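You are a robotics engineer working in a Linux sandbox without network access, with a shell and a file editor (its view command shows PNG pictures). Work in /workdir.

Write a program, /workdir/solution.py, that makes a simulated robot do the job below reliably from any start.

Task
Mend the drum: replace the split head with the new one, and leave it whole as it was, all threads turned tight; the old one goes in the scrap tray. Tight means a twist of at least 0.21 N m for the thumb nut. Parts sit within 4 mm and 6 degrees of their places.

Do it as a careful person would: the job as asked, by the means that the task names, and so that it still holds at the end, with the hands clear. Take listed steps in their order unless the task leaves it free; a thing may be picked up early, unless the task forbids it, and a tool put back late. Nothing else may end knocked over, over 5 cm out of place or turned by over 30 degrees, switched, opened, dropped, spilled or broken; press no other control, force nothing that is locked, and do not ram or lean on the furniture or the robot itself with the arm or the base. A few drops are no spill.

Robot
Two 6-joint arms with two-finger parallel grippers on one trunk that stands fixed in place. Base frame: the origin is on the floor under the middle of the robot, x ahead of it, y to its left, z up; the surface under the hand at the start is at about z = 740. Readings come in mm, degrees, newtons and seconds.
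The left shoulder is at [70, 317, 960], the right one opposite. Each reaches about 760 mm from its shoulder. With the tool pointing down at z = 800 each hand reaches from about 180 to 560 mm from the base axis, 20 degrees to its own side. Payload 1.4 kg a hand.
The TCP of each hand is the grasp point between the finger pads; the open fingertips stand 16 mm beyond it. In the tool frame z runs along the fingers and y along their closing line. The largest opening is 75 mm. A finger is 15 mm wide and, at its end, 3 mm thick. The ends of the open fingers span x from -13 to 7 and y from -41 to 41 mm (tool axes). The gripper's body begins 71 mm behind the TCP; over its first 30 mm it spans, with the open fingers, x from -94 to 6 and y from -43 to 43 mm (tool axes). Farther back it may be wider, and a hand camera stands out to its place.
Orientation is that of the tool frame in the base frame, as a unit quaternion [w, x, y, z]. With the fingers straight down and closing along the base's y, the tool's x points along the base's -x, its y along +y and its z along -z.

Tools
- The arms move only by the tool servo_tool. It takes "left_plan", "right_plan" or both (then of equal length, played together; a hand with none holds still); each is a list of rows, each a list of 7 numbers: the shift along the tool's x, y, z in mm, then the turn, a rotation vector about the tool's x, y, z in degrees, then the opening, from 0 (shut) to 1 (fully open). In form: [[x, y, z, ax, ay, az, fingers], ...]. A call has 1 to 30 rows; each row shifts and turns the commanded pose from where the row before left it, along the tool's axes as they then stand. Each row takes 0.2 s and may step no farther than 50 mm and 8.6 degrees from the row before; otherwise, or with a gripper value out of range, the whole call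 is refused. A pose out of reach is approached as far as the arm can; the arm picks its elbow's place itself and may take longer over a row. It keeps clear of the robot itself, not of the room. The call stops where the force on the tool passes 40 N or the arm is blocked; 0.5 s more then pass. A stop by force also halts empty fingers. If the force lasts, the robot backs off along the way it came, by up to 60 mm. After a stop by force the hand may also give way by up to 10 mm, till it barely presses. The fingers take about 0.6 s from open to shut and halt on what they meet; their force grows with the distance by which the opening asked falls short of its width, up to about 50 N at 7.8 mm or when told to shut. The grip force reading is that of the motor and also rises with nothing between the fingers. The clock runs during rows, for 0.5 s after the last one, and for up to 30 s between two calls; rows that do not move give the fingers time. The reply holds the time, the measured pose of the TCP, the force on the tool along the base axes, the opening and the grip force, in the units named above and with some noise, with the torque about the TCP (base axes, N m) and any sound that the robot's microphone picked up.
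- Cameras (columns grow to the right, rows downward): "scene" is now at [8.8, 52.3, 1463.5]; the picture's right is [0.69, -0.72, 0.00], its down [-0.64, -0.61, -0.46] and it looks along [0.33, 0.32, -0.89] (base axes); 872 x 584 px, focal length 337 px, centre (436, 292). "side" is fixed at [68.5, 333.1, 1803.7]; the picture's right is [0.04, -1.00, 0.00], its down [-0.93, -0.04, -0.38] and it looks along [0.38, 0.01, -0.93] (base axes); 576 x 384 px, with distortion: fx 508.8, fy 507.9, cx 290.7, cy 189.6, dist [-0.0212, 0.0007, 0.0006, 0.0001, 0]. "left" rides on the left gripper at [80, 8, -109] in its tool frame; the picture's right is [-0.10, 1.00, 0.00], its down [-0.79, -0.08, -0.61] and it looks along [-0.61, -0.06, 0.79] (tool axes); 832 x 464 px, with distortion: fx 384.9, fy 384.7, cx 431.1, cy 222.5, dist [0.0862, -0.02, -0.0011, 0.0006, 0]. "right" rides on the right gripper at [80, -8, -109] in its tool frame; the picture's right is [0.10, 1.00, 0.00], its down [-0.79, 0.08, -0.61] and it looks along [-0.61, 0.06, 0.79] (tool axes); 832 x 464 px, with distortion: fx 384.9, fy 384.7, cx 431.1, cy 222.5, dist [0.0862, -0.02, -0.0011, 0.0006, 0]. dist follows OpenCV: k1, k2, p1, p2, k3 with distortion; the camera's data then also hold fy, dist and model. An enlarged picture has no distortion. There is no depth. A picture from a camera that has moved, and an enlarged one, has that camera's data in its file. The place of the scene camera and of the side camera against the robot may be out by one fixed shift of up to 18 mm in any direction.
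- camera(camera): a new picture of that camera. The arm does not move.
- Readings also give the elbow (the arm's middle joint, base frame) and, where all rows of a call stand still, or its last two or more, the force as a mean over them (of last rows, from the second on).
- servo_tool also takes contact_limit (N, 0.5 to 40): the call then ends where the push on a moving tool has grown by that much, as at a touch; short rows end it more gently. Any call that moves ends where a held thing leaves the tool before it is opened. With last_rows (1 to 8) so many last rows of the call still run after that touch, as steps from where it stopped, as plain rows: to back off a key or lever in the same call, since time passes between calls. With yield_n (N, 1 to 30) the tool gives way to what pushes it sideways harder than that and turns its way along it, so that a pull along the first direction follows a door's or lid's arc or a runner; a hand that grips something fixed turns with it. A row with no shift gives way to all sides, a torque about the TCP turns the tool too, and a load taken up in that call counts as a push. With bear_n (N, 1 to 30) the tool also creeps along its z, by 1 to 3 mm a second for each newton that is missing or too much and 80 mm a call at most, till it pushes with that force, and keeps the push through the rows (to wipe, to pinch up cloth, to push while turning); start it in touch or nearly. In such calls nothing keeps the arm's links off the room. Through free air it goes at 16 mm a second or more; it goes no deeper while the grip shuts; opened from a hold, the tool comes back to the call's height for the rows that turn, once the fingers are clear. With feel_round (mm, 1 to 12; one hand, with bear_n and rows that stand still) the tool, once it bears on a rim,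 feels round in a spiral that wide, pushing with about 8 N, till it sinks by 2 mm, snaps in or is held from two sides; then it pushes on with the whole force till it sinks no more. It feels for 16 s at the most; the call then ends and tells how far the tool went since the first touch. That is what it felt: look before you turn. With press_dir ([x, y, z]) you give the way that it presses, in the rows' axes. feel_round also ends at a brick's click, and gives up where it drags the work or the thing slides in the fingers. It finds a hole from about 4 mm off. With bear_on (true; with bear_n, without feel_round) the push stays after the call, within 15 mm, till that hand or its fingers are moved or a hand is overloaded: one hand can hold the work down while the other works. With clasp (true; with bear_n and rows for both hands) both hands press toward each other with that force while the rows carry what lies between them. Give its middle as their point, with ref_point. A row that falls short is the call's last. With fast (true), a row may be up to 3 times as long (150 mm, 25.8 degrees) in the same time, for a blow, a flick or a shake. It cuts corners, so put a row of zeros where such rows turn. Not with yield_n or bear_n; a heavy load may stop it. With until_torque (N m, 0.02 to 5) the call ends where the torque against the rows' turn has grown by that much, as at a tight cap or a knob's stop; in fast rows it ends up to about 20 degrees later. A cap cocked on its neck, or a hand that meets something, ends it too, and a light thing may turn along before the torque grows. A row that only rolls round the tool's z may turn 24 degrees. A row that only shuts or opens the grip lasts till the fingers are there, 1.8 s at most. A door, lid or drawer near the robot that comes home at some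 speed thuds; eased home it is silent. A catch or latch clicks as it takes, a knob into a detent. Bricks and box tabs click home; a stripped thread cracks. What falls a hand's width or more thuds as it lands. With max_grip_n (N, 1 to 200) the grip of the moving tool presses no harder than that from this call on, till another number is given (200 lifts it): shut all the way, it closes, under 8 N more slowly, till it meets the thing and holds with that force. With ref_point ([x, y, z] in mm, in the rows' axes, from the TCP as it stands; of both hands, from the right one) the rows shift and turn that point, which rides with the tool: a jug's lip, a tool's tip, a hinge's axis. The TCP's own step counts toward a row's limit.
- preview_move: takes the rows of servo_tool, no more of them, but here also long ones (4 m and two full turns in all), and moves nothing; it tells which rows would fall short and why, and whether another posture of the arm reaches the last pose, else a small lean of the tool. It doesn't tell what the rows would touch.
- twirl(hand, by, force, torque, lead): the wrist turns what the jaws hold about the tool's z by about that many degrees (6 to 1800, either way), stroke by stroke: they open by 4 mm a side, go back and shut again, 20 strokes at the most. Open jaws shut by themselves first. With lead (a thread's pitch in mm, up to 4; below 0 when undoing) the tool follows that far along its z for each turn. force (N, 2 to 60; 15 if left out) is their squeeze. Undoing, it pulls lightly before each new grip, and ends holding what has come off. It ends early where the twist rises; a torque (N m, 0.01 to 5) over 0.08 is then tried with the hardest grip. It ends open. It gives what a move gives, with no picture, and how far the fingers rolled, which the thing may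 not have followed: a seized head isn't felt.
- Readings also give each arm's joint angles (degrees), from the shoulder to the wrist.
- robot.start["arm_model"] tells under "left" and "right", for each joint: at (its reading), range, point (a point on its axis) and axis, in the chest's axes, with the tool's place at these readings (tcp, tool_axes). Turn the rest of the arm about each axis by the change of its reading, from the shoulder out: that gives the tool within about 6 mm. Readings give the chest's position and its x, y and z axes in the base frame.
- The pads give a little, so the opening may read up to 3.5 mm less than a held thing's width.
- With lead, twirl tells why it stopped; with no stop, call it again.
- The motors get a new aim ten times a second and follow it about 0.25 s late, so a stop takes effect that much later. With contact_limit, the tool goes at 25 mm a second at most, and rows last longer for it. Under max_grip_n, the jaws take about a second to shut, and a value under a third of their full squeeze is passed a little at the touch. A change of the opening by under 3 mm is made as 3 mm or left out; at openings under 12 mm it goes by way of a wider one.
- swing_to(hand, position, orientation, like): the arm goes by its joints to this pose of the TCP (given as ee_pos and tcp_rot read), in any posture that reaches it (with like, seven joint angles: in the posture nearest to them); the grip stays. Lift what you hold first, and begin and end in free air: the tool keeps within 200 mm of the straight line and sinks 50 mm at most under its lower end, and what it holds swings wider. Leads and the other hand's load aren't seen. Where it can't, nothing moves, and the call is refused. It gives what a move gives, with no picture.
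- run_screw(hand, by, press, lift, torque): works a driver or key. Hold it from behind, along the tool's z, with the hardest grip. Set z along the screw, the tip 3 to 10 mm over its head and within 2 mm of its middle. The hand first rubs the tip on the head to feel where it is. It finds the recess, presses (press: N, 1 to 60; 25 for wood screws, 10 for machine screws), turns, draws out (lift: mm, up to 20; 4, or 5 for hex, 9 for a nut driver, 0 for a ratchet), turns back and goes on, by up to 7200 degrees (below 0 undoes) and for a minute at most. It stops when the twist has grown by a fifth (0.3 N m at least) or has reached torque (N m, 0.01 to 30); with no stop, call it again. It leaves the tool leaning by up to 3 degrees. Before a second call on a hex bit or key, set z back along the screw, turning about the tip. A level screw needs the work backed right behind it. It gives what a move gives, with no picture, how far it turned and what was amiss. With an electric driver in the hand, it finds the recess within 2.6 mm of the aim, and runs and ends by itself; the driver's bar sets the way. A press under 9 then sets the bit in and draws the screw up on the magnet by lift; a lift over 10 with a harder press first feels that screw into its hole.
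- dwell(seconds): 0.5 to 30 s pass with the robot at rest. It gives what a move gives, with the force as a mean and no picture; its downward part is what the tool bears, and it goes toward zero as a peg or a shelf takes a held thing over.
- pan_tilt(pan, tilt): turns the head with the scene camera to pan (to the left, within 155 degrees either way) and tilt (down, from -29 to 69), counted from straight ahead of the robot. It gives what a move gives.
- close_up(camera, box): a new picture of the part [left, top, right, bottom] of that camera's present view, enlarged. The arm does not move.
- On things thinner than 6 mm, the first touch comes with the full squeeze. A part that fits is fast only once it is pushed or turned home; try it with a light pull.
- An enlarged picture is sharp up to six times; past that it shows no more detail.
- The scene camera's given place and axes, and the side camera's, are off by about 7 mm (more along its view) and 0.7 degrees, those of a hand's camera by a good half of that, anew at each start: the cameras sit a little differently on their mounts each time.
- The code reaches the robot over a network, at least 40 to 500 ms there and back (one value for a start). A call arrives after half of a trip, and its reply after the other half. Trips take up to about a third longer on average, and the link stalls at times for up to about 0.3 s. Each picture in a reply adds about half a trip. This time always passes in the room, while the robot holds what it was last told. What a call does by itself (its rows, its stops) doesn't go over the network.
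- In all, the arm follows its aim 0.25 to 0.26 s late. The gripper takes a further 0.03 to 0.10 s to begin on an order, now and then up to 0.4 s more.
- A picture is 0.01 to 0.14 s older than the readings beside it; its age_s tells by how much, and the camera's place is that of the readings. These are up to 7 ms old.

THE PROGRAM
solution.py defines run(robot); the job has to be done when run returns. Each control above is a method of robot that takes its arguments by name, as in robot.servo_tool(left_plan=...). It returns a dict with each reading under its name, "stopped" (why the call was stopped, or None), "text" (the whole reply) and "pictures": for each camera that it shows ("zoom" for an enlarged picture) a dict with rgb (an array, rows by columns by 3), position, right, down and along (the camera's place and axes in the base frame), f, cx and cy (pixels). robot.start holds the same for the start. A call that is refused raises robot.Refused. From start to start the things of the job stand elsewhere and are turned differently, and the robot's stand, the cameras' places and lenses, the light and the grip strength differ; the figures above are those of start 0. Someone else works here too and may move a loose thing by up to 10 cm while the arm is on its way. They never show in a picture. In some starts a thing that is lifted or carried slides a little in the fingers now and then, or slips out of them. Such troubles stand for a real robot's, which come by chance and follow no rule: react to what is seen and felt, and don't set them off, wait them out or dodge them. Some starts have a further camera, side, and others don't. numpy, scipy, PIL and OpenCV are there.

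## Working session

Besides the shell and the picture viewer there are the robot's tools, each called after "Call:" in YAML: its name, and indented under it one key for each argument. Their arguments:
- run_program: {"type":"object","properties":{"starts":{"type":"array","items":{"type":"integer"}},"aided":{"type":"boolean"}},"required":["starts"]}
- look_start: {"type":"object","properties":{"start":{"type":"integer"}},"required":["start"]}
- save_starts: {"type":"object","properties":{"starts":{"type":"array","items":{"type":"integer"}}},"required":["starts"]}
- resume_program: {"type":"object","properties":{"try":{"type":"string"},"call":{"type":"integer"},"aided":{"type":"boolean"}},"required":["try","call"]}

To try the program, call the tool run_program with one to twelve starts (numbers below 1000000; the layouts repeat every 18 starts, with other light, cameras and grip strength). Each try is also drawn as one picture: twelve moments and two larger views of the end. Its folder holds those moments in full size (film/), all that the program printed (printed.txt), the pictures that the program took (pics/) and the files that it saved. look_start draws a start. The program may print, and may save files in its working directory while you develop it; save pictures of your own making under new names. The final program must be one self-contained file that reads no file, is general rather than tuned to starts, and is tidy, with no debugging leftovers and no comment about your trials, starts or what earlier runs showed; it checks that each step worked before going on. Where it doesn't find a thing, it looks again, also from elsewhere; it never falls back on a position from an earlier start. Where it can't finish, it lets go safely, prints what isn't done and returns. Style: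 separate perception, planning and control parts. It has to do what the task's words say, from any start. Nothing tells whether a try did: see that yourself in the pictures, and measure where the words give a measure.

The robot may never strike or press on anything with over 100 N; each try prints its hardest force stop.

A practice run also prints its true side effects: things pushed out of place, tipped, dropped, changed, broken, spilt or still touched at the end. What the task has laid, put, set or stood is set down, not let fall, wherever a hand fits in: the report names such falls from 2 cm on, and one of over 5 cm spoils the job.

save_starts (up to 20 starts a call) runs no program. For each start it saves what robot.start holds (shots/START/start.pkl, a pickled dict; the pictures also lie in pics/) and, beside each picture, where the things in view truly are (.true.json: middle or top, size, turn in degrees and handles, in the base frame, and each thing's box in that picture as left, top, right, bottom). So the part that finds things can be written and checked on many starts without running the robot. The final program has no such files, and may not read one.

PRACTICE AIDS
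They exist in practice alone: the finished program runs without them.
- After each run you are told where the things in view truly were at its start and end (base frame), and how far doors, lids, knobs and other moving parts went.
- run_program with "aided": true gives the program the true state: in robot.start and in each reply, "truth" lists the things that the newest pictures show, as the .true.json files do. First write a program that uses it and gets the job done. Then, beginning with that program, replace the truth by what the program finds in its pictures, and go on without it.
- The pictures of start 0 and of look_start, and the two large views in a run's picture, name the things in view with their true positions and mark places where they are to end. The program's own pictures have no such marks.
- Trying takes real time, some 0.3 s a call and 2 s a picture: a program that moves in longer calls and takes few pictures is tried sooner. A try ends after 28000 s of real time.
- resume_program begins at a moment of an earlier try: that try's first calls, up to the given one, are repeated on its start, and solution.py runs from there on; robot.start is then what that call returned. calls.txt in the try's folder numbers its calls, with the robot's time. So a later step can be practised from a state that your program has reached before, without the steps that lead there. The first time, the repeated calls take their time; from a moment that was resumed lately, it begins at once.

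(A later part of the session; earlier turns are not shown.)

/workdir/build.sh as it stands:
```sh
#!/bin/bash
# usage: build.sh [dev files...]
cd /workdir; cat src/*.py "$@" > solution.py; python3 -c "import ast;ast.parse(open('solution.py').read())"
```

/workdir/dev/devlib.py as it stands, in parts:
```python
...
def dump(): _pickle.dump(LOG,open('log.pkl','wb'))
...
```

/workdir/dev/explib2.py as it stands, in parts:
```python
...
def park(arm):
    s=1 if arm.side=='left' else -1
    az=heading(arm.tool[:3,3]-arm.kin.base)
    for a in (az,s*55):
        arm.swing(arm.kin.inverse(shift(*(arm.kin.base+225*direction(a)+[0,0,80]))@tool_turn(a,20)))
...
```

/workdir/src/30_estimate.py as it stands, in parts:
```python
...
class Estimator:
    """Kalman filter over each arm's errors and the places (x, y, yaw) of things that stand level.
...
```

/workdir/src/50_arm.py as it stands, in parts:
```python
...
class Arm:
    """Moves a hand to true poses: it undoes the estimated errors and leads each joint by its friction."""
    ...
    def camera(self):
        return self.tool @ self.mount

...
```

```bash
cd /workdir; ls runs | tail -4; tail -qn1 runs/01[2-5]*/notes.txt; ls -l --time-style=full-iso runs/01[2-5]*/notes.txt; cat runs/012_*/notes.txt | cut -c1-200
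```

```text
012_start1
012_start3
012_start5
012_start7
real 71.06487536430359
real 63.807701587677
real 68.00942254066467
real 76.2819139957428
-rw-r--r-- 1 agent agent 11573 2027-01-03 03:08:13.143753690 +0000 runs/012_start1/notes.txt
-rw-r--r-- 1 agent agent 11547 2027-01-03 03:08:07.428619542 +0000 runs/012_start3/notes.txt
-rw-r--r-- 1 agent agent 11564 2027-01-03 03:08:11.007775522 +0000 runs/012_start5/notes.txt
-rw-r--r-- 1 agent agent 11596 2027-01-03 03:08:18.700593624 +0000 runs/012_start7/notes.txt
arrive cmd [-0.25  0.6  -0.7  -0.4  -0.35 -0.35] q [ 0.05  0.46 -0.86 -0.14 -0.41  0.19] lead [-0.3   0.14  0.16 -0.26  0.06 -0.54] p [ 2.8 -3.4  0.2]
zero cmd [-0.25  0.6  -0.7  -0.4  -0.35 -0.35] q [ 0.05  0.46 -0.86 -0.14 -0.41  0.19] lead [-0.3   0.14  0.16 -0.26  0.06 -0.54] p [ 2.8 -3.4  0.2]
zero cmd [-0.25  0.6  -0.7  -0.4  -0.35 -0.35] q [ 0.05  0.46 -0.86 -0.14 -0.41  0.19] lead [-0.3   0.14  0.16 -0.26  0.06 -0.54] p [ 2.8 -3.4  0.2]
zero cmd [-0.25  0.6  -0.7  -0.4  -0.35 -0.35] q [ 0.05  0.46 -0.86 -0.14 -0.41  0.19] lead [-0.3   0.14  0.16 -0.26  0.06 -0.54] p [ 2.8 -3.4  0.2]
zero cmd [-0.25  0.6  -0.7  -0.4  -0.35 -0.35] q [ 0.05  0.46 -0.86 -0.14 -0.41  0.19] lead [-0.3   0.14  0.16 -0.26  0.06 -0.54] p [ 2.8 -3.4  0.2]
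tiny cmd [-0.25  0.6  -0.7  -0.4  -0.35 -0.34] q [ 0.05  0.44 -0.85 -0.12 -0.41  0.18] lead [-0.3   0.16  0.15 -0.28  0.06 -0.52] p [ 2.7 -3.4  0.3]
tiny cmd [-0.25  0.6  -0.7  -0.4  -0.35 -0.35] q [ 0.05  0.44 -0.85 -0.12 -0.41  0.18] lead [-0.3   0.16  0.15 -0.28  0.06 -0.53] p [ 2.7 -3.4  0.3]
tiny cmd [-0.25  0.6  -0.7  -0.4  -0.35 -0.34] q [ 0.05  0.44 -0.85 -0.12 -0.41  0.18] lead [-0.3   0.16  0.15 -0.28  0.06 -0.52] p [ 2.7 -3.4  0.3]
tiny cmd [-0.25  0.6  -0.7  -0.4  -0.35 -0.35] q [ 0.05  0.44 -0.85 -0.12 -0.41  0.18] lead [-0.3   0.16  0.15 -0.28  0.06 -0.53] p [ 2.7 -3.4  0.3]
tiny cmd [-0.25  0.6  -0.7  -0.4  -0.35 -0.34] q [-0.    0.45 -0.87 -0.12 -0.41  0.13] lead [-0.25  0.15  0.17 -0.28  0.06 -0.47] p [ 2.5 -3.7  0.3]
tiny cmd [-0.25  0.6  -0.7  -0.4  -0.35 -0.35] q [-0.    0.45 -0.87 -0.12 -0.41  0.13] lead [-0.25  0.15  0.17 -0.28  0.06 -0.48] p [ 2.5 -3.7  0.3]
ramp2 cmd [-0.25  0.6  -0.5  -0.4  -0.35 -0.35] q [ 0.03  0.38 -0.38 -0.53 -0.41  0.16] lead [-0.28  0.22 -0.12  0.13  0.06 -0.51] p [ 2.2 -3.1 -1.3]
ramp2 cmd [-0.25  0.6  -0.3  -0.4  -0.35 -0.35] q [ 0.05  0.39 -0.37 -0.44 -0.45  0.18] lead [-0.3   0.21  0.07  0.04  0.1  -0.53] p [ 1.9 -2.8 -1.3]
ramp2 cmd [-0.25  0.6  -0.1  -0.4  -0.35 -0.35] q [-0.15  0.37 -0.34 -0.45 -0.45 -0.02] lead [-0.1   0.23  0.24  0.05  0.1  -0.33] p [ 0.9 -3.8 -1.3]
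ramp2 cmd [-0.25  0.6   0.1  -0.4  -0.35 -0.35] q [-0.14  0.38 -0.37 -0.44 -0.45 -0.01] lead [-0.11  0.22  0.47  0.04  0.1  -0.34] p [ 1.  -3.8 -1.3]
ramp2 cmd [-0.25  0.6   0.3  -0.4  -0.35 -0.35] q [-0.21  0.41  0.03 -0.46 -0.36 -0.07] lead [-0.04  0.19  0.27  0.06  0.01 -0.28] p [-0.6 -2.7 -2.9]
ramp2 cmd [-0.25  0.6   0.5  -0.4  -0.35 -0.35] q [-0.3   0.49 -0.07 -0.29 -0.3  -0.06] lead [ 0.05  0.11  0.57 -0.11 -0.05 -0.29] p [-1.1 -2.8 -2.9]
ramp2 cmd [-0.25  0.6   0.7  -0.4  -0.35 -0.35] q [-0.29  0.36  0.22 -0.46 -0.3  -0.05] lead [ 0.04  0.24  0.48  0.06 -0.05 -0.3 ] p [-1.5 -2.3 -3.3]
ramp2 cmd [-0.25  0.6   0.9  -0.4  -0.35 -0.35] q [-0.24  0.49  0.56 -0.3  -0.3  -0.36] lead [-0.01  0.11  0.34 -0.1  -0.05  0.01] p [-3.3 -0.6 -5.1]
ramp2 cmd [-0.25  0.6   0.7  -0.4  -0.35 -0.35] q [-0.22  0.35  0.74 -0.61 -0.32 -0.34] lead [-0.03  0.25 -0.04  0.21 -0.03 -0.01] p [-2.9 -0.9 -5.2]
ramp2 cmd [-0.25  0.6   0.5  -0.4  -0.35 -0.35] q [-0.21  0.42  0.63 -0.46 -0.36 -0.33] lead [-0.04  0.18 -0.13  0.06  0.01 -0.02] p [-3.  -0.8 -5.1]
ramp2 cmd [-0.25  0.6   0.3  -0.4  -0.35 -0.35] q [-0.24  0.36  0.58 -0.34 -0.36 -0.36] lead [-0.01  0.24 -0.28 -0.06  0.01  0.01] p [-3.3 -0.9 -4.4]
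ramp2 cmd [-0.25  0.6   0.1  -0.4  -0.35 -0.35] q [-0.28  0.31  0.62 -0.45 -0.32 -0.4 ] lead [ 0.03  0.29 -0.52  0.05 -0.03  0.05] p [-3.2 -1.2 -4.4]
ramp2 cmd [-0.25  0.6  -0.1  -0.4  -0.35 -0.35] q [-0.27  0.32  0.58 -0.42 -0.32 -0.39] lead [ 0.02  0.28 -0.68  0.02 -0.03  0.04] p [-3.1 -1.2 -4.3]
ramp2 cmd [-0.25  0.6  -0.3  -0.4  -0.35 -0.35] q [-0.27  0.45  0.18 -0.28 -0.38 -0.39] lead [ 0.02  0.15 -0.48 -0.12  0.03  0.04] p [-2.2 -2.2 -3.5]
ramp2 cmd [-0.25  0.6  -0.5  -0.4  -0.35 -0.35] q [-0.17  0.47 -0.25 -0.24 -0.36 -0.4 ] lead [-0.08  0.13 -0.25 -0.16  0.01  0.05] p [-0.3 -3.  -2.1]
ramp2 cmd [-0.25  0.6  -0.7  -0.4  -0.35 -0.35] q [-0.18  0.43 -0.41 -0.29 -0.38 -0.41] lead [-0.07  0.17 -0.29 -0.11  0.03  0.06] p [ 0.4 -3.8 -1.3]
ramp2 cmd [-0.25  0.6  -0.9  -0.4  -0.35 -0.35] q [-0.26  0.4  -0.38 -0.4  -0.34 -0.39] lead [ 0.01  0.2  -0.52 -0.   -0.01  0.04] p [ 0.4 -4.3 -1.3]
ramp2 cmd [-0.25  0.6  -1.1  -0.4  -0.35 -0.35] q [-0.18  0.44 -0.5  -0.33 -0.34 -0.41] lead [-0.07  0.16 -0.6  -0.07 -0.01  0.06] p [ 0.9 -4.1 -1.1]
ramp2 cmd [-0.25  0.6  -1.3  -0.4  -0.35 -0.35] q [-0.24  0.39 -0.65 -0.38 -0.36 -0.37] lead [-0.01  0.21 -0.65 -0.02  0.01  0.02] p [ 1.4 -5.1 -0.3]
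ramp2 cmd [-0.25  0.6  -1.5  -0.4  -0.35 -0.35] q [-0.19  0.36 -1.15 -0.36 -0.41 -0.31] lead [-0.06  0.24 -0.35 -0.04  0.06 -0.04] p [ 3.4 -6.5  1.7]
ramp2 cmd [-0.25  0.6  -1.7  -0.4  -0.35 -0.35] q [-0.27  0.44 -1.25 -0.29 -0.3  -0.4 ] lead [ 0.02  0.16 -0.45 -0.11 -0.05  0.05] p [ 3.3 -6.8  1.7]
ramp2 cmd [-0.25  0.6  -1.9  -0.4  -0.35 -0.35] q [-0.19  0.31 -1.08 -0.49 -0.36 -0.42] lead [-0.06  0.29 -0.82  0.09  0.01  0.07] p [ 3.6 -6.6  1.7]
ramp0 cmd [-0.15  0.6  -1.9  -0.4  -0.35 -0.35] q [-0.19  0.31 -1.08 -0.49 -0.36 -0.42] lead [ 0.04  0.29 -0.82  0.09  0.01  0.07] p [ 3.6 -6.6  1.7]
ramp0 cmd [-0.05  0.6  -1.9  -0.4  -0.35 -0.35] q [-0.11  0.3  -1.06 -0.49 -0.36 -0.38] lead [ 0.06  0.3  -0.84  0.09  0.01  0.03] p [ 3.9 -6.2  1.7]
ramp0 cmd [ 0.05  0.6  -1.9  -0.4  -0.35 -0.35] q [-0.11  0.3  -1.06 -0.49 -0.36 -0.38] lead [ 0.16  0.3  -0.84  0.09  0.01  0.03] p [ 3.9 -6.2  1.7]
ramp0 cmd [ 0.15  0.6  -1.9  -0.4  -0.35 -0.35] q [ 0.01  0.42 -1.35 -0.33 -0.37 -0.37] lead [ 0.14  0.18 -0.55 -0.07  0.02  0.02] p [ 4.9 -6.   2.1]
ramp0 cmd [ 0.25  0.6  -1.9  -0.4  -0.35 -0.35] q [ 0.07  0.46 -1.41 -0.31 -0.37 -0.31] lead [ 0.18  0.14 -0.49 -0.09  0.02 -0.04] p [ 5.3 -5.8  2.1]
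ramp0 cmd [ 0.35  0.6  -1.9  -0.4  -0.35 -0.35] q [ 0.07  0.46 -1.41 -0.31 -0.37 -0.31] lead [ 0.28  0.14 -0.49 -0.09  0.02 -0.04] p [ 5.3 -5.8  2.1]
ramp0 cmd [ 0.45  0.6  -1.9  -0.4  -0.35 -0.35] q [ 0.02  0.4  -1.3  -0.42 -0.22 -0.46] lead [ 0.43  0.2  -0.6   0.02 -0.13  0.11] p [ 5.3 -5.8  2. ]
ramp0 cmd [ 0.55  0.6  -1.9  -0.4  -0.35 -0.35] q [ 0.06  0.42 -1.35 -0.39 -0.22 -0.53] lead [ 0.49  0.18 -0.55 -0.01 -0.13  0.18] p [ 5.5 -5.7  2.1]
ramp0 cmd [ 0.45  0.6  -1.9  -0.4  -0.35 -0.35] q [ 0.04  0.41 -1.34 -0.39 -0.22 -0.55] lead [ 0.41  0.19 -0.56 -0.01 -0.13  0.2 ] p [ 5.4 -5.8  2.1]
ramp0 cmd [ 0.35  0.6  -1.9  -0.4  -0.35 -0.35] q [ 0.04  0.41 -1.34 -0.39 -0.22 -0.55] lead [ 0.31  0.19 -0.56 -0.01 -0.13  0.2 ] p [ 5.4 -5.8  2.1]
ramp0 cmd [ 0.25  0.6  -1.9  -0.4  -0.35 -0.35] q [ 0.08  0.49 -1.46 -0.29 -0.37 -0.41] lead [ 0.17  0.11 -0.44 -0.11  0.02  0.06] p [ 5.4 -5.9  2.1]
ramp0 cmd [ 0.15  0.6  -1.9  -0.4  -0.35 -0.35] q [ 0.08  0.49 -1.46 -0.29 -0.37 -0.41] lead [ 0.07  0.11 -0.44 -0.11  0.02  0.06] p [ 5.4 -5.9  2.1]
ramp0 cmd [ 0.05  0.6  -1.9  -0.4  -0.35 -0.35] q [-0.02  0.42 -1.3  -0.49 -0.32 -0.5 ] lead [ 0.07  0.18 -0.6   0.09 -0.03  0.15] p [ 5.1 -6.4  1.8]
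ramp0 cmd [-0.05  0.6  -1.9  -0.4  -0.35 -0.35] q [-0.08  0.44 -1.32 -0.48 -0.32 -0.46] lead [ 0.03  0.16 -0.58  0.08 -0.03  0.11] p [ 4.9 -6.7  1.8]
ramp0 cmd [-0.15  0.6  -1.9  -0.4  -0.35 -0.35] q [-0.08  0.44 -1.32 -0.48 -0.32 -0.46] lead [-0.07  0.16 -0.58  0.08 -0.03  0.11] p [ 4.9 -6.7  1.8]
ramp0 cmd [-0.25  0.6  -1.9  -0.4  -0.35 -0.35] q [-0.23  0.34 -1.25 -0.56 -0.28 -0.46] lead [-0.02  0.26 -0.65  0.16 -0.07  0.11] p [ 4.4 -7.4  2.1]
ramp0 cmd [-0.35  0.6  -1.9  -0.4  -0.35 -0.35] q [-0.29  0.33 -1.26 -0.54 -0.28 -0.52] lead [-0.06  0.27 -0.64  0.14 -0.07  0.17] p [ 4.1 -7.7  2.2]
ramp0 cmd [-0.45  0.6  -1.9  -0.4  -0.35 -0.35] q [-0.29  0.33 -1.26 -0.54 -0.28 -0.52] lead [-0.16  0.27 -0.64  0.14 -0.07  0.17] p [ 4.1 -7.7  2.2]
ramp0 cmd [-0.55  0.6  -1.9  -0.4  -0.35 -0.35] q [-0.44  0.34 -1.27 -0.53 -0.27 -0.46] lead [-0.11  0.26 -0.63  0.13 -0.08  0.11] p [ 3.5 -8.4  2.2]
ramp0 cmd [-0.65  0.6  -1.9  -0.4  -0.35 -0.35] q [-0.44  0.34 -1.27 -0.53 -0.27 -0.46] lead [-0.21  0.26 -0.63  0.13 -0.08  0.11] p [ 3.5 -8.4  2.2]
ramp0 cmd [-0.75  0.6  -1.9  -0.4  -0.35 -0.35] q [-0.58  0.43 -1.42 -0.37 -0.32 -0.45] lead [-0.17  0.17 -0.48 -0.03 -0.03  0.1 ] p [ 2.8 -9.1  2.3]
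ramp0 cmd [-0.85  0.6  -1.9  -0.4  -0.35 -0.35] q [-0.57  0.36 -1.28 -0.81 -0.29 -0.34] lead [-0.28  0.24 -0.62  0.41 -0.06 -0.01] p [ 3.8 -9.8  1.9]
ramp4 cmd [-0.85  0.6  -1.9  -0.4  -0.2  -0.35] q [-0.57  0.36 -1.28 -0.81 -0.29 -0.34] lead [-0.28  0.24 -0.62  0.41  0.09 -0.01] p [ 3.8 -9.8  1.9]
ramp4 cmd [-0.85  0.6  -1.9  -0.4  -0.05 -0.35] q [-0.59  0.35 -1.26 -0.81 -0.3  -0.25] lead [-0.26  0.25 -0.64  0.41  0.25 -0.1 ] p [ 3.7 -9.8  1.9]
ramp4 cmd [-0.85  0.6  -1.9  -0.4   0.1  -0.35] q [-0.59  0.36 -1.28 -0.81 -0.3  -0.24] lead [-0.26  0.24 -0.62  0.41  0.4  -0.11] p [ 3.8 -9.8  1.9]
ramp4 cmd [-0.85  0.6  -1.9  -0.4   0.25 -0.35] q [-0.58  0.39 -1.29 -0.74 -0.08 -0.34] lead [-0.27  0.21 -0.61  0.34  0.33 -0.01] p [ 4.  -9.2  1.8]
ramp4 cmd [-0.85  0.6  -1.9  -0.4   0.4  -0.35] q [-0.58  0.39 -1.29 -0.74 -0.08 -0.34] lead [-0.27  0.21 -0.61  0.34  0.48 -0.01] p [ 4.  -9.2  1.8]
ramp4 cmd [-0.85  0.6  -1.9  -0.4   0.55 -0.35] q [-0.58  0.39 -1.29 -0.74 -0.08 -0.34] lead [-0.27  0.21 -0.61  0.34  0.63 -0.01] p [ 4.  -9.2  1.8]
ramp4 cmd [-0.85  0.6  -1.9  -0.4   0.7  -0.35] q [-0.62  0.27 -1.14 -0.89  0.22 -0.38] lead [-0.23  0.33 -0.76  0.49  0.48  0.03] p [ 4.4 -8.8  1.9]
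ramp4 cmd [-0.85  0.6  -1.9  -0.4   0.85 -0.35] q [-0.62  0.27 -1.14 -0.89  0.22 -0.38] lead [-0.23  0.33 -0.76  0.49  0.63  0.03] p [ 4.4 -8.8  1.9]
ramp4 cmd [-0.85  0.6  -1.9  -0.4   0.7  -0.35] q [-0.62  0.27 -1.14 -0.89  0.22 -0.38] lead [-0.23  0.33 -0.76  0.49  0.48  0.03] p [ 4.4 -8.8  1.9]
ramp4 cmd [-0.85  0.6  -1.9  -0.4   0.55 -0.35] q [-0.62  0.27 -1.14 -0.89  0.22 -0.38] lead [-0.23  0.33 -0.76  0.49  0.33  0.03] p [ 4.4 -8.8  1.9]
ramp4 cmd [-0.85  0.6  -1.9  -0.4   0.4  -0.35] q [-0.62  0.33 -1.32 -0.56  0.13 -0.38] lead [-0.23  0.27 -0.58  0.16  0.27  0.03] p [ 3.8 -8.6  2.4]
ramp4 cmd [-0.85  0.6  -1.9  -0.4   0.25 -0.35] q [-0.69  0.32 -1.41 -0.47  0.13 -0.3 ] lead [-0.16  0.28 -0.49  0.07  0.12 -0.05] p [ 3.6 -8.9  2.8]
ramp4 cmd [-0.85  0.6  -1.9  -0.4   0.1  -0.35] q [-0.74  0.37 -1.46 -0.47  0.13 -0.35] lead [-0.11  0.23 -0.44  0.07 -0.03 -0.  ] p [ 3.5 -9.3  2.7]
ramp4 cmd [-0.85  0.6  -1.9  -0.4  -0.05 -0.35] q [-0.74  0.37 -1.46 -0.47  0.13 -0.35] lead [-0.11  0.23 -0.44  0.07 -0.18 -0.  ] p [ 3.5 -9.3  2.7]
ramp4 cmd [-0.85  0.6  -1.9  -0.4  -0.2  -0.35] q [-0.71  0.35 -1.42 -0.52  0.03 -0.32] lead [-0.14  0.25 -0.48  0.12 -0.23 -0.03] p [ 3.5 -9.4  2.7]
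ramp4 cmd [-0.85  0.6  -1.9  -0.4  -0.35 -0.35] q [-0.76  0.36 -1.44 -0.51  0.03 -0.37] lead [-0.09  0.24 -0.46  0.11 -0.38  0.02] p [ 3.3 -9.7  2.7]
ramp4 cmd [-0.85  0.6  -1.9  -0.4  -0.5  -0.35] q [-0.76  0.36 -1.44 -0.51  0.03 -0.37] lead [-0.09  0.24 -0.46  0.11 -0.53  0.02] p [ 3.3 -9.7  2.7]
ramp4 cmd [-0.85  0.6  -1.9  -0.4  -0.65 -0.35] q [-0.73  0.32 -1.36 -0.6  -0.08 -0.35] lead [-0.12  0.28 -0.54  0.2  -0.57 -0.  ] p [ 3.2 -9.8  2.6]
ramp4 cmd [-0.85  0.6  -1.9  -0.4  -0.8  -0.35] q [-0.73  0.32 -1.36 -0.6  -0.08 -0.35] lead [-0.12  0.28 -0.54  0.2  -0.72 -0.  ] p [ 3.2 -9.8  2.6]
ramp4 cmd [-0.85  0.6  -1.9  -0.4  -0.95 -0.35] q [-0.68  0.41 -1.55 -0.39 -0.74 -0.45] lead [-0.17  0.19 -0.35 -0.01 -0.21  0.1 ] p [  2.1 -11.    2.9]
ramp4 cmd [-0.85  0.6  -1.9  -0.4  -1.1  -0.35] q [-0.68  0.41 -1.55 -0.39 -0.74 -0.45] lead [-0.17  0.19 -0.35 -0.01 -0.36  0.1 ] p [  2.1 -11.    2.9]
ramp4 cmd [-0.85  0.6  -1.9  -0.4  -1.25 -0.35] q [-0.73  0.41 -1.55 -0.4  -0.74 -0.35] lead [-0.12  0.19 -0.35 -0.   -0.51  0.  ] p [  1.9 -11.2   2.9]
real 71.06487536430359
arrive cmd [-0.25  0.6  -0.7  -0.4   0.35  0.35] q [ 0.1  -0.14 -0.06 -0.07  0.23 -0.28] lead [-0.35  0.74 -0.64 -0.33  0.12  0.63] p [1.3 0.3 1. ]
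zero cmd [-0.25  0.6  -0.7  -0.4   0.35  0.35] q [ 0.1  -0.14 -0.06 -0.07  0.23 -0.28] lead [-0.35  0.74 -0.64 -0.33  0.12  0.63] p [1.3 0.3 1. ]
zero cmd [-0.25  0.6  -0.7  -0.4   0.35  0.35] q [ 0.1  -0.14 -0.06 -0.07  0.23 -0.28] lead [-0.35  0.74 -0.64 -0.33  0.12  0.63] p [1.3 0.3 1. ]
zero cmd [-0.25  0.6  -0.7  -0.4   0.35  0.35] q [ 0.1  -0.14 -0.06 -0.07  0.23 -0.28] lead [-0.35  0.74 -0.64 -0.33  0.12  0.63] p [1.3 0.3 1. ]
zero cmd [-0.25  0.6  -0.7  -0.4   0.35  0.35] q [ 0.1  -0.14 -0.06 -0.07  0.23 -0.28] lead [-0.35  0.74 -0.64 -0.33  0.12  0.63] p [1.3 0.3 1. ]
tiny cmd [-0.25  0.6  -0.7  -0.4   0.35  0.36] q [ 0.17  0.13 -0.48 -0.07  0.17 -0.1 ] lead [-0.42  0.47 -0.22 -0.33  0.18  0.46] p [ 2.9 -0.6  0.9]
tiny cmd [-0.25  0.6  -0.7  -0.4   0.35  0.35] q [ 0.11  0.12 -0.42 -0.13  0.17  0.1 ] lead [-0.36  0.48 -0.28 -0.27  0.18  0.25] p [ 2.7 -0.7  0.7]
tiny cmd [-0.25  0.6  -0.7  -0.4   0.35  0.36] q [ 0.11  0.12 -0.42 -0.13  0.17  0.1 ] lead [-0.36  0.48 -0.28 -0.27  0.18  0.26] p [ 2.7 -0.7  0.7]
tiny cmd [-0.25  0.6  -0.7  -0.4   0.35  0.35] q [ 0.11  0.12 -0.42 -0.13  0.17  0.1 ] lead [-0.36  0.48 -0.28 -0.27  0.18  0.25] p [ 2.7 -0.7  0.7]
tiny cmd [-0.25  0.6  -0.7  -0.4   0.35  0.36] q [ 0.11  0.12 -0.42 -0.13  0.17  0.1 ] lead [-0.36  0.48 -0.28 -0.27  0.18  0.26] p [ 2.7 -0.7  0.7]
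tiny cmd [-0.25  0.6  -0.7  -0.4   0.35  0.35] q [ 0.11  0.12 -0.42 -0.13  0.17  0.1 ] lead [-0.36  0.48 -0.28 -0.27  0.18  0.25] p [ 2.7 -0.7  0.7]
ramp2 cmd [-0.25  0.6  -0.5  -0.4   0.35  0.35] q [ 0.02  0.11 -0.45 -0.31  0.25  0.16] lead [-0.27  0.49 -0.05 -0.09  0.1   0.19] p [ 3.2 -1.5  0.7]
ramp2 cmd [-0.25  0.6  -0.3  -0.4   0.35  0.35] q [-0.1   0.1  -0.4  -0.3   0.36  0.14] lead [-0.15  0.5   0.1  -0.1  -0.01  0.21] p [ 2.7 -1.7  0.6]
ramp2 cmd [-0.25  0.6  -0.1  -0.4   0.35  0.35] q [-0.18  0.09 -0.38 -0.42  0.4   0.06] lead [-0.07  0.51  0.28  0.02 -0.05  0.29] p [ 2.7 -2.3  0.5]
ramp2 cmd [-0.25  0.6   0.1  -0.4   0.35  0.35] q [-0.15  0.09  0.21 -0.57  0.23  0.09] lead [-0.1   0.51 -0.11  0.17  0.12  0.26] p [ 0.8 -1.  -1.7]
ramp2 cmd [-0.25  0.6   0.3  -0.4   0.35  0.35] q [-0.25  0.16  0.15 -0.51  0.45 -0.01] lead [-0.    0.44  0.15  0.11 -0.1   0.36] p [ 0.7 -1.  -1.9]
ramp2 cmd [-0.25  0.6   0.5  -0.4   0.35  0.35] q [-0.24  0.16  0.22 -0.47  0.4   0.  ] lead [-0.01  0.44  0.28  0.07 -0.05  0.35] p [ 0.3 -0.7 -2.1]
ramp2 cmd [-0.25  0.6   0.7  -0.4   0.35  0.35] q [-0.23  0.18  0.19 -0.46  0.4   0.01] lead [-0.02  0.42  0.51  0.06 -0.05  0.34] p [ 0.4 -0.7 -2.1]
ramp2 cmd [-0.25  0.6   0.9  -0.4   0.35  0.35] q [-0.21  0.07  0.84 -0.64  0.38  0.13] lead [-0.04  0.53  0.06  0.24 -0.03  0.22] p [-1.3  1.  -3.9]
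ramp2 cmd [-0.25  0.6   0.7  -0.4   0.35  0.35] q [-0.2   0.12  0.76 -0.5   0.34  0.14] lead [-0.05  0.48 -0.06  0.1   0.01  0.21] p [-1.5  1.1 -3.8]
< truncated lines 112-225 >
...mp4 cmd [-0.35  0.6  -0.5  -0.4  -0.2   0.35] q [-0.01  0.4  -0.16 -0.33 -0.21  0.12] lead [-0.34  0.2  -0.34 -0.07  0.01  0.23] p [ 0.9 -1.6 -2.1]
ramp4 cmd [-0.35  0.6  -0.5  -0.4  -0.05  0.35] q [-0.01  0.4  -0.16 -0.33 -0.21  0.12] lead [-0.34  0.2  -0.34 -0.07  0.16  0.23] p [ 0.9 -1.6 -2.1]
ramp4 cmd [-0.35  0.6  -0.5  -0.4   0.1   0.35] q [-0.1   0.38 -0.22 -0.27  0.04  0.14] lead [-0.25  0.22 -0.28 -0.13  0.06  0.21] p [ 1.1 -1.5 -1.7]
ramp4 cmd [-0.35  0.6  -0.5  -0.4   0.25  0.35] q [-0.1   0.42 -0.26 -0.27  0.04  0.14] lead [-0.25  0.18 -0.24 -0.13  0.21  0.21] p [ 1.2 -1.6 -1.8]
ramp4 cmd [-0.35  0.6  -0.5  -0.4   0.4   0.35] q [-0.1   0.42 -0.26 -0.27  0.04  0.14] lead [-0.25  0.18 -0.24 -0.13  0.36  0.21] p [ 1.2 -1.6 -1.8]
ramp4 cmd [-0.35  0.6  -0.5  -0.4   0.55  0.35] q [-0.06  0.4  -0.44 -0.35  0.27  0.19] lead [-0.29  0.2  -0.06 -0.05  0.28  0.16] p [ 2.8 -1.7 -1.1]
ramp4 cmd [-0.35  0.6  -0.5  -0.4   0.7   0.35] q [-0.05  0.51 -0.59 -0.2   0.23  0.3 ] lead [-0.3   0.09  0.09 -0.2   0.47  0.05] p [ 2.8 -1.7 -1.1]
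ramp4 cmd [-0.35  0.6  -0.5  -0.4   0.85  0.35] q [-0.01  0.39 -0.42 -0.35  0.27  0.24] lead [-0.34  0.21 -0.08 -0.05  0.58  0.11] p [ 3.  -1.4 -1.1]
ramp4 cmd [-0.35  0.6  -0.5  -0.4   0.7   0.35] q [-0.01  0.39 -0.42 -0.35  0.27  0.24] lead [-0.34  0.21 -0.08 -0.05  0.43  0.11] p [ 3.  -1.4 -1.1]
ramp4 cmd [-0.35  0.6  -0.5  -0.4   0.55  0.35] q [-0.08  0.4  -0.44 -0.35  0.27  0.17] lead [-0.27  0.2  -0.06 -0.05  0.28  0.18] p [ 2.7 -1.8 -1.1]
ramp4 cmd [-0.35  0.6  -0.5  -0.4   0.4   0.35] q [-0.08  0.4  -0.44 -0.35  0.27  0.17] lead [-0.27  0.2  -0.06 -0.05  0.13  0.18] p [ 2.7 -1.8 -1.1]
ramp4 cmd [-0.35  0.6  -0.5  -0.4   0.25  0.35] q [-0.09  0.42 -0.46 -0.34  0.27  0.15] lead [-0.26  0.18 -0.04 -0.06 -0.02  0.2 ] p [ 2.7 -1.9 -1.1]
ramp4 cmd [-0.35  0.6  -0.5  -0.4   0.1   0.35] q [-0.18  0.37 -0.42 -0.34  0.27  0.21] lead [-0.17  0.23 -0.08 -0.06 -0.17  0.14] p [ 2.2 -2.2 -1. ]
ramp4 cmd [-0.35  0.6  -0.5  -0.4  -0.05  0.35] q [-0.18  0.37 -0.42 -0.34  0.27  0.21] lead [-0.17  0.23 -0.08 -0.06 -0.32  0.14] p [ 2.2 -2.2 -1. ]
ramp4 cmd [-0.35  0.6  -0.5  -0.4  -0.2   0.35] q [-0.22  0.41 -0.48 -0.3   0.02  0.17] lead [-0.13  0.19 -0.02 -0.1  -0.22  0.18] p [ 1.6 -3.  -1. ]
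ramp4 cmd [-0.35  0.6  -0.5  -0.4  -0.35  0.35] q [-0.25  0.41 -0.47 -0.3   0.02  0.25] lead [-0.1   0.19 -0.03 -0.1  -0.37  0.1 ] p [ 1.5 -3.1 -1. ]
ramp4 cmd [-0.35  0.6  -0.5  -0.4  -0.5   0.35] q [-0.25  0.41 -0.47 -0.3   0.02  0.25] lead [-0.1   0.19 -0.03 -0.1  -0.52  0.1 ] p [ 1.5 -3.1 -1. ]
ramp4 cmd [-0.35  0.6  -0.5  -0.4  -0.65  0.35] q [-0.22  0.34 -0.37 -0.41 -0.19  0.17] lead [-0.13  0.26 -0.13  0.01 -0.46  0.18] p [ 1.2 -3.5 -1. ]
ramp4 cmd [-0.35  0.6  -0.5  -0.4  -0.8   0.35] q [-0.21  0.32 -0.35 -0.42 -0.19  0.18] lead [-0.14  0.28 -0.15  0.02 -0.61  0.17] p [ 1.2 -3.4 -1. ]
ramp4 cmd [-0.35  0.6  -0.5  -0.4  -0.95  0.35] q [-0.23  0.42 -0.49 -0.15 -0.53  0.15] lead [-0.12  0.18 -0.01 -0.25 -0.42  0.2 ] p [ 0.  -3.9 -0.9]
ramp4 cmd [-0.35  0.6  -0.5  -0.4  -1.1   0.35] q [-0.24  0.41 -0.46 -0.16 -0.53  0.26] lead [-0.11  0.19 -0.04 -0.24 -0.57  0.09] p [-0.  -3.8 -0.9]
ramp4 cmd [-0.35  0.6  -0.5  -0.4  -1.25  0.35] q [-0.24  0.41 -0.46 -0.16 -0.53  0.26] lead [-0.11  0.19 -0.04 -0.24 -0.72  0.09] p [-0.  -3.8 -0.9]
real 68.00942254066467
arrive cmd [-0.25  0.6  -0.7  -0.4  -0.35 -0.35] q [ 0.08 -0.4   0.13 -0.03 -0.75  0.43] lead [-0.33  1.   -0.83 -0.37  0.4  -0.78] p [-1.  -0.9  1.9]
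zero cmd [-0.25  0.6  -0.7  -0.4  -0.35 -0.35] q [ 0.08 -0.4   0.13 -0.03 -0.75  0.43] lead [-0.33  1.   -0.83 -0.37  0.4  -0.78] p [-1.  -0.9  1.9]
zero cmd [-0.25  0.6  -0.7  -0.4  -0.35 -0.35] q [ 0.08 -0.4   0.13 -0.03 -0.75  0.43] lead [-0.33  1.   -0.83 -0.37  0.4  -0.78] p [-1.  -0.9  1.9]
zero cmd [-0.25  0.6  -0.7  -0.4  -0.35 -0.35] q [ 0.08 -0.4   0.13 -0.03 -0.75  0.43] lead [-0.33  1.   -0.83 -0.37  0.4  -0.78] p [-1.  -0.9  1.9]
zero cmd [-0.25  0.6  -0.7  -0.4  -0.35 -0.35] q [ 0.08 -0.4   0.13 -0.03 -0.75  0.43] lead [-0.33  1.   -0.83 -0.37  0.4  -0.78] p [-1.  -0.9  1.9]
tiny cmd [-0.25  0.6  -0.7  -0.4  -0.35 -0.34] q [ 0.06 -0.23  0.1  -0.05 -0.79  0.4 ] lead [-0.31  0.83 -0.8  -0.35  0.44 -0.74] p [-1.1 -1.2  1. ]
tiny cmd [-0.25  0.6  -0.7  -0.4  -0.35 -0.35] q [ 0.06 -0.23  0.1  -0.05 -0.79  0.4 ] lead [-0.31  0.83 -0.8  -0.35  0.44 -0.75] p [-1.1 -1.2  1. ]
tiny cmd [-0.25  0.6  -0.7  -0.4  -0.35 -0.34] q [ 0.06 -0.23  0.1  -0.05 -0.79  0.4 ] lead [-0.31  0.83 -0.8  -0.35  0.44 -0.74] p [-1.1 -1.2  1. ]
tiny cmd [-0.25  0.6  -0.7  -0.4  -0.35 -0.35] q [ 0.02 -0.38  0.29 -0.46 -0.77  0.26] lead [-0.27  0.98 -0.99  0.06  0.42 -0.61] p [-0.6 -2.   0.9]
tiny cmd [-0.25  0.6  -0.7  -0.4  -0.35 -0.34] q [ 0.02 -0.38  0.29 -0.46 -0.77  0.26] lead [-0.27  0.98 -0.99  0.06  0.42 -0.6 ] p [-0.6 -2.   0.9]
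tiny cmd [-0.25  0.6  -0.7  -0.4  -0.35 -0.35] q [ 0.02 -0.38  0.29 -0.46 -0.77  0.26] lead [-0.27  0.98 -0.99  0.06  0.42 -0.61] p [-0.6 -2.   0.9]
ramp2 cmd [-0.25  0.6  -0.5  -0.4  -0.35 -0.35] q [-0.04 -0.12  0.19 -0.44 -0.6  -0.27] lead [-0.21  0.72 -0.69  0.04  0.25 -0.08] p [-0.7 -2.3 -0.3]
ramp2 cmd [-0.25  0.6  -0.3  -0.4  -0.35 -0.35] q [-0.11 -0.07  0.13 -0.41 -0.6  -0.38] lead [-0.14  0.67 -0.43  0.01  0.25  0.03] p [-0.9 -2.8 -0.3]
ramp2 cmd [-0.25  0.6  -0.1  -0.4  -0.35 -0.35] q [-0.15  0.1   0.12 -0.33 -0.57 -0.38] lead [-0.1   0.5  -0.22 -0.07  0.22  0.03] p [-1.4 -2.6 -1.3]
ramp2 cmd [-0.25  0.6   0.1  -0.4  -0.35 -0.35] q [-0.14  0.12  0.1  -0.32 -0.57 -0.37] lead [-0.11  0.48  0.   -0.08  0.22  0.02] p [-1.3 -2.6 -1.3]
ramp2 cmd [-0.25  0.6   0.3  -0.4  -0.35 -0.35] q [-0.15  0.1   0.12 -0.33 -0.57 -0.38] lead [-0.1   0.5   0.18 -0.07  0.22  0.03] p [-1.4 -2.6 -1.3]
ramp2 cmd [-0.25  0.6   0.5  -0.4  -0.35 -0.35] q [-0.15  0.14  0.57 -0.46 -0.6  -0.38] lead [-0.1   0.46 -0.07  0.06  0.25  0.03] p [-2.8 -1.5 -3.2]
ramp2 cmd [-0.25  0.6   0.7  -0.4  -0.35 -0.35] q [-0.15  0.14  0.57 -0.46 -0.6  -0.38] lead [-0.1   0.46  0.13  0.06  0.25  0.03] p [-2.8 -1.5 -3.2]
ramp2 cmd [-0.25  0.6   0.9  -0.4  -0.35 -0.35] q [-0.14  0.09  0.93 -0.54 -0.68 -0.36] lead [-0.11  0.51 -0.03  0.14  0.33  0.01] p [-3.9 -0.7 -4.2]
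ramp2 cmd [-0.25  0.6   0.7  -0.4  -0.35 -0.35] q [-0.13  0.11  0.9  -0.54 -0.68 -0.35] lead [-0.12  0.49 -0.2   0.14  0.33  0.  ] p [-3.8 -0.7 -4.2]
ramp2 cmd [-0.25  0.6   0.5  -0.4  -0.35 -0.35] q [-0.16  0.24  0.89 -0.5  -0.62 -0.39] lead [-0.09  0.36 -0.39  0.1   0.27  0.04] p [-4.  -0.6 -4.9]
ramp2 cmd [-0.25  0.6   0.3  -0.4  -0.35 -0.35] q [-0.16  0.31  0.77 -0.72 -0.64 -0.39] lead [-0.09  0.29 -0.47  0.32  0.29  0.04] p [-3.  -1.6 -5.1]
ramp2 cmd [-0.25  0.6   0.1  -0.4  -0.35 -0.35] q [-0.17  0.3   0.79 -0.72 -0.64 -0.4 ] lead [-0.08  0.3  -0.69  0.32  0.29  0.05] p [-3.1 -1.6 -5.1]
ramp2 cmd [-0.25  0.6  -0.1  -0.4  -0.35 -0.35] q [-0.15  0.32  0.69 -0.64 -0.64 -0.38] lead [-0.1   0.28 -0.79  0.24  0.29  0.03] p [-2.9 -1.6 -4.8]
ramp2 cmd [-0.25  0.6  -0.3  -0.4  -0.35 -0.35] q [-0.16  0.35  0.48 -0.57 -0.6  -0.39] lead [-0.09  0.25 -0.78  0.17  0.25  0.04] p [-2.3 -2.  -4.2]
ramp2 cmd [-0.25  0.6  -0.5  -0.4  -0.35 -0.35] q [-0.13  0.3   0.09 -0.65 -0.64 -0.36] lead [-0.12  0.3  -0.59  0.25  0.29  0.01] p [-0.5 -3.5 -2.6]
ramp2 cmd [-0.25  0.6  -0.7  -0.4  -0.35 -0.35] q [-0.07  0.41 -0.49 -0.43 -0.66 -0.34] lead [-0.18  0.19 -0.21  0.03  0.31 -0.01] p [ 1.1 -4.5 -1. ]
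ramp2 cmd [-0.25  0.6  -0.9  -0.4  -0.35 -0.35] q [-0.01  0.45 -0.55 -0.41 -0.66 -0.29] lead [-0.24  0.15 -0.35  0.01  0.31 -0.06] p [ 1.5 -4.3 -1. ]
ramp2 cmd [-0.25  0.6  -1.1  -0.4  -0.35 -0.35] q [-0.06  0.46 -0.89 -0.34 -0.68 -0.33] lead [-0.19  0.14 -0.21 -0.06  0.33 -0.02] p [ 2.3 -5.5  0.2]
ramp2 cmd [-0.25  0.6  -1.3  -0.4  -0.35 -0.35] q [-0.06  0.46 -0.89 -0.34 -0.68 -0.33] lead [-0.19  0.14 -0.41 -0.06  0.33 -0.02] p [ 2.3 -5.5  0.2]
ramp2 cmd [-0.25  0.6  -1.5  -0.4  -0.35 -0.35] q [-0.06  0.36 -0.86 -0.52 -0.71 -0.29] lead [-0.19  0.24 -0.64  0.12  0.36 -0.06] p [ 2.8 -6.   0.6]
ramp2 cmd [-0.25  0.6  -1.7  -0.4  -0.35 -0.35] q [-0.05  0.4  -1.11 -0.42 -0.66 -0.29] lead [-0.2   0.2  -0.59  0.02  0.31 -0.06] p [ 3.5 -6.4  1.3]
ramp2 cmd [-0.25  0.6  -1.9  -0.4  -0.35 -0.35] q [-0.09  0.43 -1.44 -0.37 -0.68 -0.33] lead [-0.16  0.17 -0.46 -0.03  0.33 -0.02] p [ 4.3 -7.6  2.4]
ramp0 cmd [-0.15  0.6  -1.9  -0.4  -0.35 -0.35] q [-0.05  0.44 -1.43 -0.39 -0.69 -0.29] lead [-0.1   0.16 -0.47 -0.01  0.34 -0.06] p [ 4.5 -7.4  2.3]
ramp0 cmd [-0.05  0.6  -1.9  -0.4  -0.35 -0.35] q [-0.05  0.44 -1.43 -0.39 -0.69 -0.29] lead [ 0.    0.16 -0.47 -0.01  0.34 -0.06] p [ 4.5 -7.4  2.3]
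ramp0 cmd [ 0.05  0.6  -1.9  -0.4  -0.35 -0.35] q [ 0.01  0.42 -1.41 -0.39 -0.68 -0.37] lead [ 0.04  0.18 -0.49 -0.01  0.33  0.02] p [ 4.7 -7.1  2.3]
ramp0 cmd [ 0.15  0.6  -1.9  -0.4  -0.35 -0.35] q [ 0.05  0.46 -1.45 -0.39 -0.69 -0.34] lead [ 0.1   0.14 -0.45 -0.01  0.34 -0.01] p [ 5.  -7.   2.2]
ramp0 cmd [ 0.25  0.6  -1.9  -0.4  -0.35 -0.35] q [ 0.11  0.35 -1.29 -0.55 -0.64 -0.38] lead [ 0.14  0.25 -0.61  0.15  0.29  0.03] p [ 5.3 -6.6  2.2]
ramp0 cmd [ 0.35  0.6  -1.9  -0.4  -0.35 -0.35] q [ 0.12  0.35 -1.36 -0.48 -0.64 -0.37] lead [ 0.23  0.25 -0.54  0.08  0.29  0.02] p [ 5.4 -6.6  2.5]
ramp0 cmd [ 0.45  0.6  -1.9  -0.4  -0.35 -0.35] q [ 0.15  0.47 -1.52 -0.44 -0.64 -0.59] lead [ 0.3   0.13 -0.38  0.04  0.29  0.24] p [ 5.8 -6.9  2.4]
ramp0 cmd [ 0.55  0.6  -1.9  -0.4  -0.35 -0.35] q [ 0.24  0.47 -1.5  -0.46 -0.64 -0.5 ] lead [ 0.31  0.13 -0.4   0.06  0.29  0.15] p [ 6.2 -6.4  2.3]
ramp0 cmd [ 0.45  0.6  -1.9  -0.4  -0.35 -0.35] q [ 0.24  0.47 -1.5  -0.46 -0.64 -0.5 ] lead [ 0.21  0.13 -0.4   0.06  0.29  0.15] p [ 6.2 -6.4  2.3]
ramp0 cmd [ 0.35  0.6  -1.9  -0.4  -0.35 -0.35] q [ 0.24  0.47 -1.5  -0.46 -0.64 -0.5 ] lead [ 0.11  0.13 -0.4   0.06  0.29  0.15] p [ 6.2 -6.4  2.3]
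ramp0 cmd [ 0.25  0.6  -1.9  -0.4  -0.35 -0.35] q [ 0.21  0.45 -1.47 -0.47 -0.64 -0.53] lead [ 0.04  0.15 -0.43  0.07  0.29  0.18] p [ 6.  -6.5  2.3]
ramp0 cmd [ 0.15  0.6  -1.9  -0.4  -0.35 -0.35] q [ 0.21  0.45 -1.47 -0.47 -0.64 -0.53] lead [-0.06  0.15 -0.43  0.07  0.29  0.18] p [ 6.  -6.5  2.3]
ramp0 cmd [ 0.05  0.6  -1.9  -0.4  -0.35 -0.35] q [ 0.19  0.44 -1.48 -0.45 -0.64 -0.55] lead [-0.14  0.16 -0.42  0.05  0.29  0.2 ] p [ 5.9 -6.6  2.4]
ramp0 cmd [-0.05  0.6  -1.9  -0.4  -0.35 -0.35] q [ 0.11  0.45 -1.51 -0.43 -0.64 -0.49] lead [-0.16  0.15 -0.39  0.03  0.29  0.14] p [ 5.6 -7.   2.5]
ramp0 cmd [-0.15  0.6  -1.9  -0.4  -0.35 -0.35] q [ 0.02  0.46 -1.55 -0.39 -0.64 -0.22] lead [-0.17  0.14 -0.35 -0.01  0.29 -0.13] p [ 5.4 -7.3  2.6]
ramp0 cmd [-0.25  0.6  -1.9  -0.4  -0.35 -0.35] q [-0.01  0.47 -1.57 -0.39 -0.64 -0.25] lead [-0.24  0.13 -0.33 -0.01  0.29 -0.1 ] p [ 5.3 -7.5  2.6]
ramp0 cmd [-0.35  0.6  -1.9  -0.4  -0.35 -0.35] q [-0.06  0.46 -1.5  -0.44 -0.64 -0.29] lead [-0.29  0.14 -0.4   0.04  0.29 -0.06] p [ 5.  -7.7  2.4]
ramp0 cmd [-0.45  0.6  -1.9  -0.4  -0.35 -0.35] q [-0.06  0.46 -1.5  -0.44 -0.64 -0.29] lead [-0.39  0.14 -0.4   0.04  0.29 -0.06] p [ 5.  -7.7  2.4]
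ramp0 cmd [-0.55  0.6  -1.9  -0.4  -0.35 -0.35] q [-0.1   0.45 -1.5  -0.44 -0.64 -0.33] lead [-0.45  0.15 -0.4   0.04  0.29 -0.02] p [ 4.8 -7.9  2.4]
ramp0 cmd [-0.65  0.6  -1.9  -0.4  -0.35 -0.35] q [-0.21  0.37 -1.43 -0.57 -0.7  -0.34] lead [-0.44  0.23 -0.47  0.17  0.35 -0.01] p [ 4.4 -8.8  2.6]
ramp0 cmd [-0.75  0.6  -1.9  -0.4  -0.35 -0.35] q [-0.23  0.36 -1.45 -0.55 -0.7  -0.36] lead [-0.52  0.24 -0.45  0.15  0.35  0.01] p [ 4.3 -8.9  2.7]
ramp0 cmd [-0.85  0.6  -1.9  -0.4  -0.35 -0.35] q [-0.41  0.41 -1.47 -0.58 -0.7  -0.29] lead [-0.44  0.19 -0.43  0.18  0.35 -0.06] p [ 3.7 -9.8  2.5]
ramp4 cmd [-0.85  0.6  -1.9  -0.4  -0.2  -0.35] q [-0.62  0.4  -1.58 -0.52 -0.55 -0.28] lead [-0.23  0.2  -0.32  0.12  0.35 -0.07] p [  3.3 -10.7   3. ]
ramp4 cmd [-0.85  0.6  -1.9  -0.4  -0.05 -0.35] q [-0.58  0.4  -1.57 -0.54 -0.55 -0.24] lead [-0.27  0.2  -0.33  0.14  0.5  -0.11] p [  3.5 -10.5   2.9]
ramp4 cmd [-0.85  0.6  -1.9  -0.4   0.1  -0.35] q [-0.65  0.39 -1.55 -0.56 -0.29 -0.3 ] lead [-0.2   0.21 -0.35  0.16  0.39 -0.05] p [  3.7 -10.3   2.9]
ramp4 cmd [-0.85  0.6  -1.9  -0.4   0.25 -0.35] q [-0.65  0.39 -1.55 -0.56 -0.29 -0.3 ] lead [-0.2   0.21 -0.35  0.16  0.54 -0.05] p [  3.7 -10.3   2.9]
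ramp4 cmd [-0.85  0.6  -1.9  -0.4   0.4  -0.35] q [-0.59  0.39 -1.56 -0.56 -0.3  -0.24] lead [-0.26  0.21 -0.34  0.16  0.7  -0.11] p [  4.  -10.    2.9]
ramp4 cmd [-0.85  0.6  -1.9  -0.4   0.55 -0.35] q [-0.63  0.29 -1.49 -0.63  0.37 -0.38] lead [-0.22  0.31 -0.41  0.23  0.18  0.03] p [ 5.1 -8.9  3.2]
ramp4 cmd [-0.85  0.6  -1.9  -0.4   0.7  -0.35] q [-0.63  0.29 -1.49 -0.63  0.37 -0.38] lead [-0.22  0.31 -0.41  0.23  0.33  0.03] p [ 5.1 -8.9  3.2]
ramp4 cmd [-0.85  0.6  -1.9  -0.4   0.85 -0.35] q [-0.59  0.4  -1.64 -0.48  0.32 -0.35] lead [-0.26  0.2  -0.26  0.08  0.53 -0.  ] p [ 5.2 -8.8  3.2]
ramp4 cmd [-0.85  0.6  -1.9  -0.4   0.7  -0.35] q [-0.59  0.4  -1.64 -0.48  0.32 -0.35] lead [-0.26  0.2  -0.26  0.08  0.38 -0.  ] p [ 5.2 -8.8  3.2]
ramp4 cmd [-0.85  0.6  -1.9  -0.4   0.55 -0.35] q [-0.66  0.31 -1.51 -0.62  0.37 -0.41] lead [-0.19  0.29 -0.39  0.22  0.18  0.06] p [ 5.  -9.1  3.2]
ramp4 cmd [-0.85  0.6  -1.9  -0.4   0.4  -0.35] q [-0.65  0.4  -1.63 -0.48  0.32 -0.4 ] lead [-0.2   0.2  -0.27  0.08  0.08  0.05] p [ 4.9 -9.1  3.2]
ramp4 cmd [-0.85  0.6  -1.9  -0.4   0.25 -0.35] q [-0.73  0.39 -1.61 -0.51  0.33 -0.48] lead [-0.12  0.21 -0.29  0.11 -0.08  0.13] p [ 4.5 -9.5  3.1]
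ramp4 cmd [-0.85  0.6  -1.9  -0.4   0.1  -0.35] q [-0.73  0.39 -1.61 -0.51  0.33 -0.48] lead [-0.12  0.21 -0.29  0.11 -0.23  0.13] p [ 4.5 -9.5  3.1]
ramp4 cmd [-0.85  0.6  -1.9  -0.4  -0.05 -0.35] q [-0.67  0.32 -1.51 -0.62  0.11 -0.43] lead [-0.18  0.28 -0.39  0.22 -0.16  0.08] p [ 4.4 -9.7  3.1]
ramp4 cmd [-0.85  0.6  -1.9  -0.4  -0.2  -0.35] q [-0.69  0.32 -1.5  -0.62  0.11 -0.45] lead [-0.16  0.28 -0.4   0.22 -0.31  0.1 ] p [ 4.3 -9.8  3.1]
ramp4 cmd [-0.85  0.6  -1.9  -0.4  -0.35 -0.35] q [-0.65  0.46 -1.66 -0.33 -0.12 -0.41] lead [-0.2   0.14 -0.24 -0.07 -0.23  0.06] p [ 3.6 -9.7  3. ]
ramp4 cmd [-0.85  0.6  -1.9  -0.4  -0.5  -0.35] q [-0.7   0.42 -1.83 -0.37 -0.14 -0.46] lead [-0.15  0.18 -0.07 -0.03 -0.36  0.11] p [  4.1 -10.7   3.9]
ramp4 cmd [-0.85  0.6  -1.9  -0.4  -0.65 -0.35] q [-0.7   0.42 -1.83 -0.37 -0.14 -0.46] lead [-0.15  0.18 -0.07 -0.03 -0.51  0.11] p [  4.1 -10.7   3.9]
ramp4 cmd [-0.85  0.6  -1.9  -0.4  -0.8  -0.35] q [-0.68  0.43 -1.89 -0.34 -0.5  -0.45] lead [-0.17  0.17 -0.01 -0.06 -0.3   0.1 ] p [  3.6 -11.5   4.1]
ramp4 cmd [-0.85  0.6  -1.9  -0.4  -0.95 -0.35] q [-0.67  0.44 -1.92 -0.33 -0.5  -0.44] lead [-0.18  0.16  0.02 -0.07 -0.45  0.09] p [  3.7 -11.5   4.1]
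ramp4 cmd [-0.85  0.6  -1.9  -0.4  -1.1  -0.35] q [-0.71  0.39 -1.85 -0.4  -0.61 -0.48] lead [-0.14  0.21 -0.05 -0.   -0.49  0.13] p [  3.3 -11.9   4.1]
ramp4 cmd [-0.85  0.6  -1.9  -0.4  -1.25 -0.35] q [-0.73  0.39 -1.85 -0.4  -0.61 -0.5 ] lead [-0.12  0.21 -0.05 -0.   -0.64  0.15] p [  3.2 -12.    4.1]
real 76.2819139957428
```

```bash
cd /workdir && sed -i 's/for a in (az,s\*55):/for a in (az,s*75):/' dev/explib2.py && cat > dev/e9.py <<'EOF'
def main(robot):
    est=Estimator(); L=Arm(robot,'left',est); R=Arm(robot,'right',est)
    park(R); park(L); out=[]
    pan=robot.start['head pan, tilt'][0]
    for p,t in ((pan,60),(pan+30,50),(pan-30,50)):
        robot.pan_tilt(pan=p,tilt=t); r=robot.camera(camera='scene'); out.append((r['pictures']['scene'],r['truth']))
    _pickle.dump(out,open('scene.pkl','wb'))
EOF
./build.sh dev/devlib.py dev/explib2.py dev/e9.py
```

```text
(no output)
```

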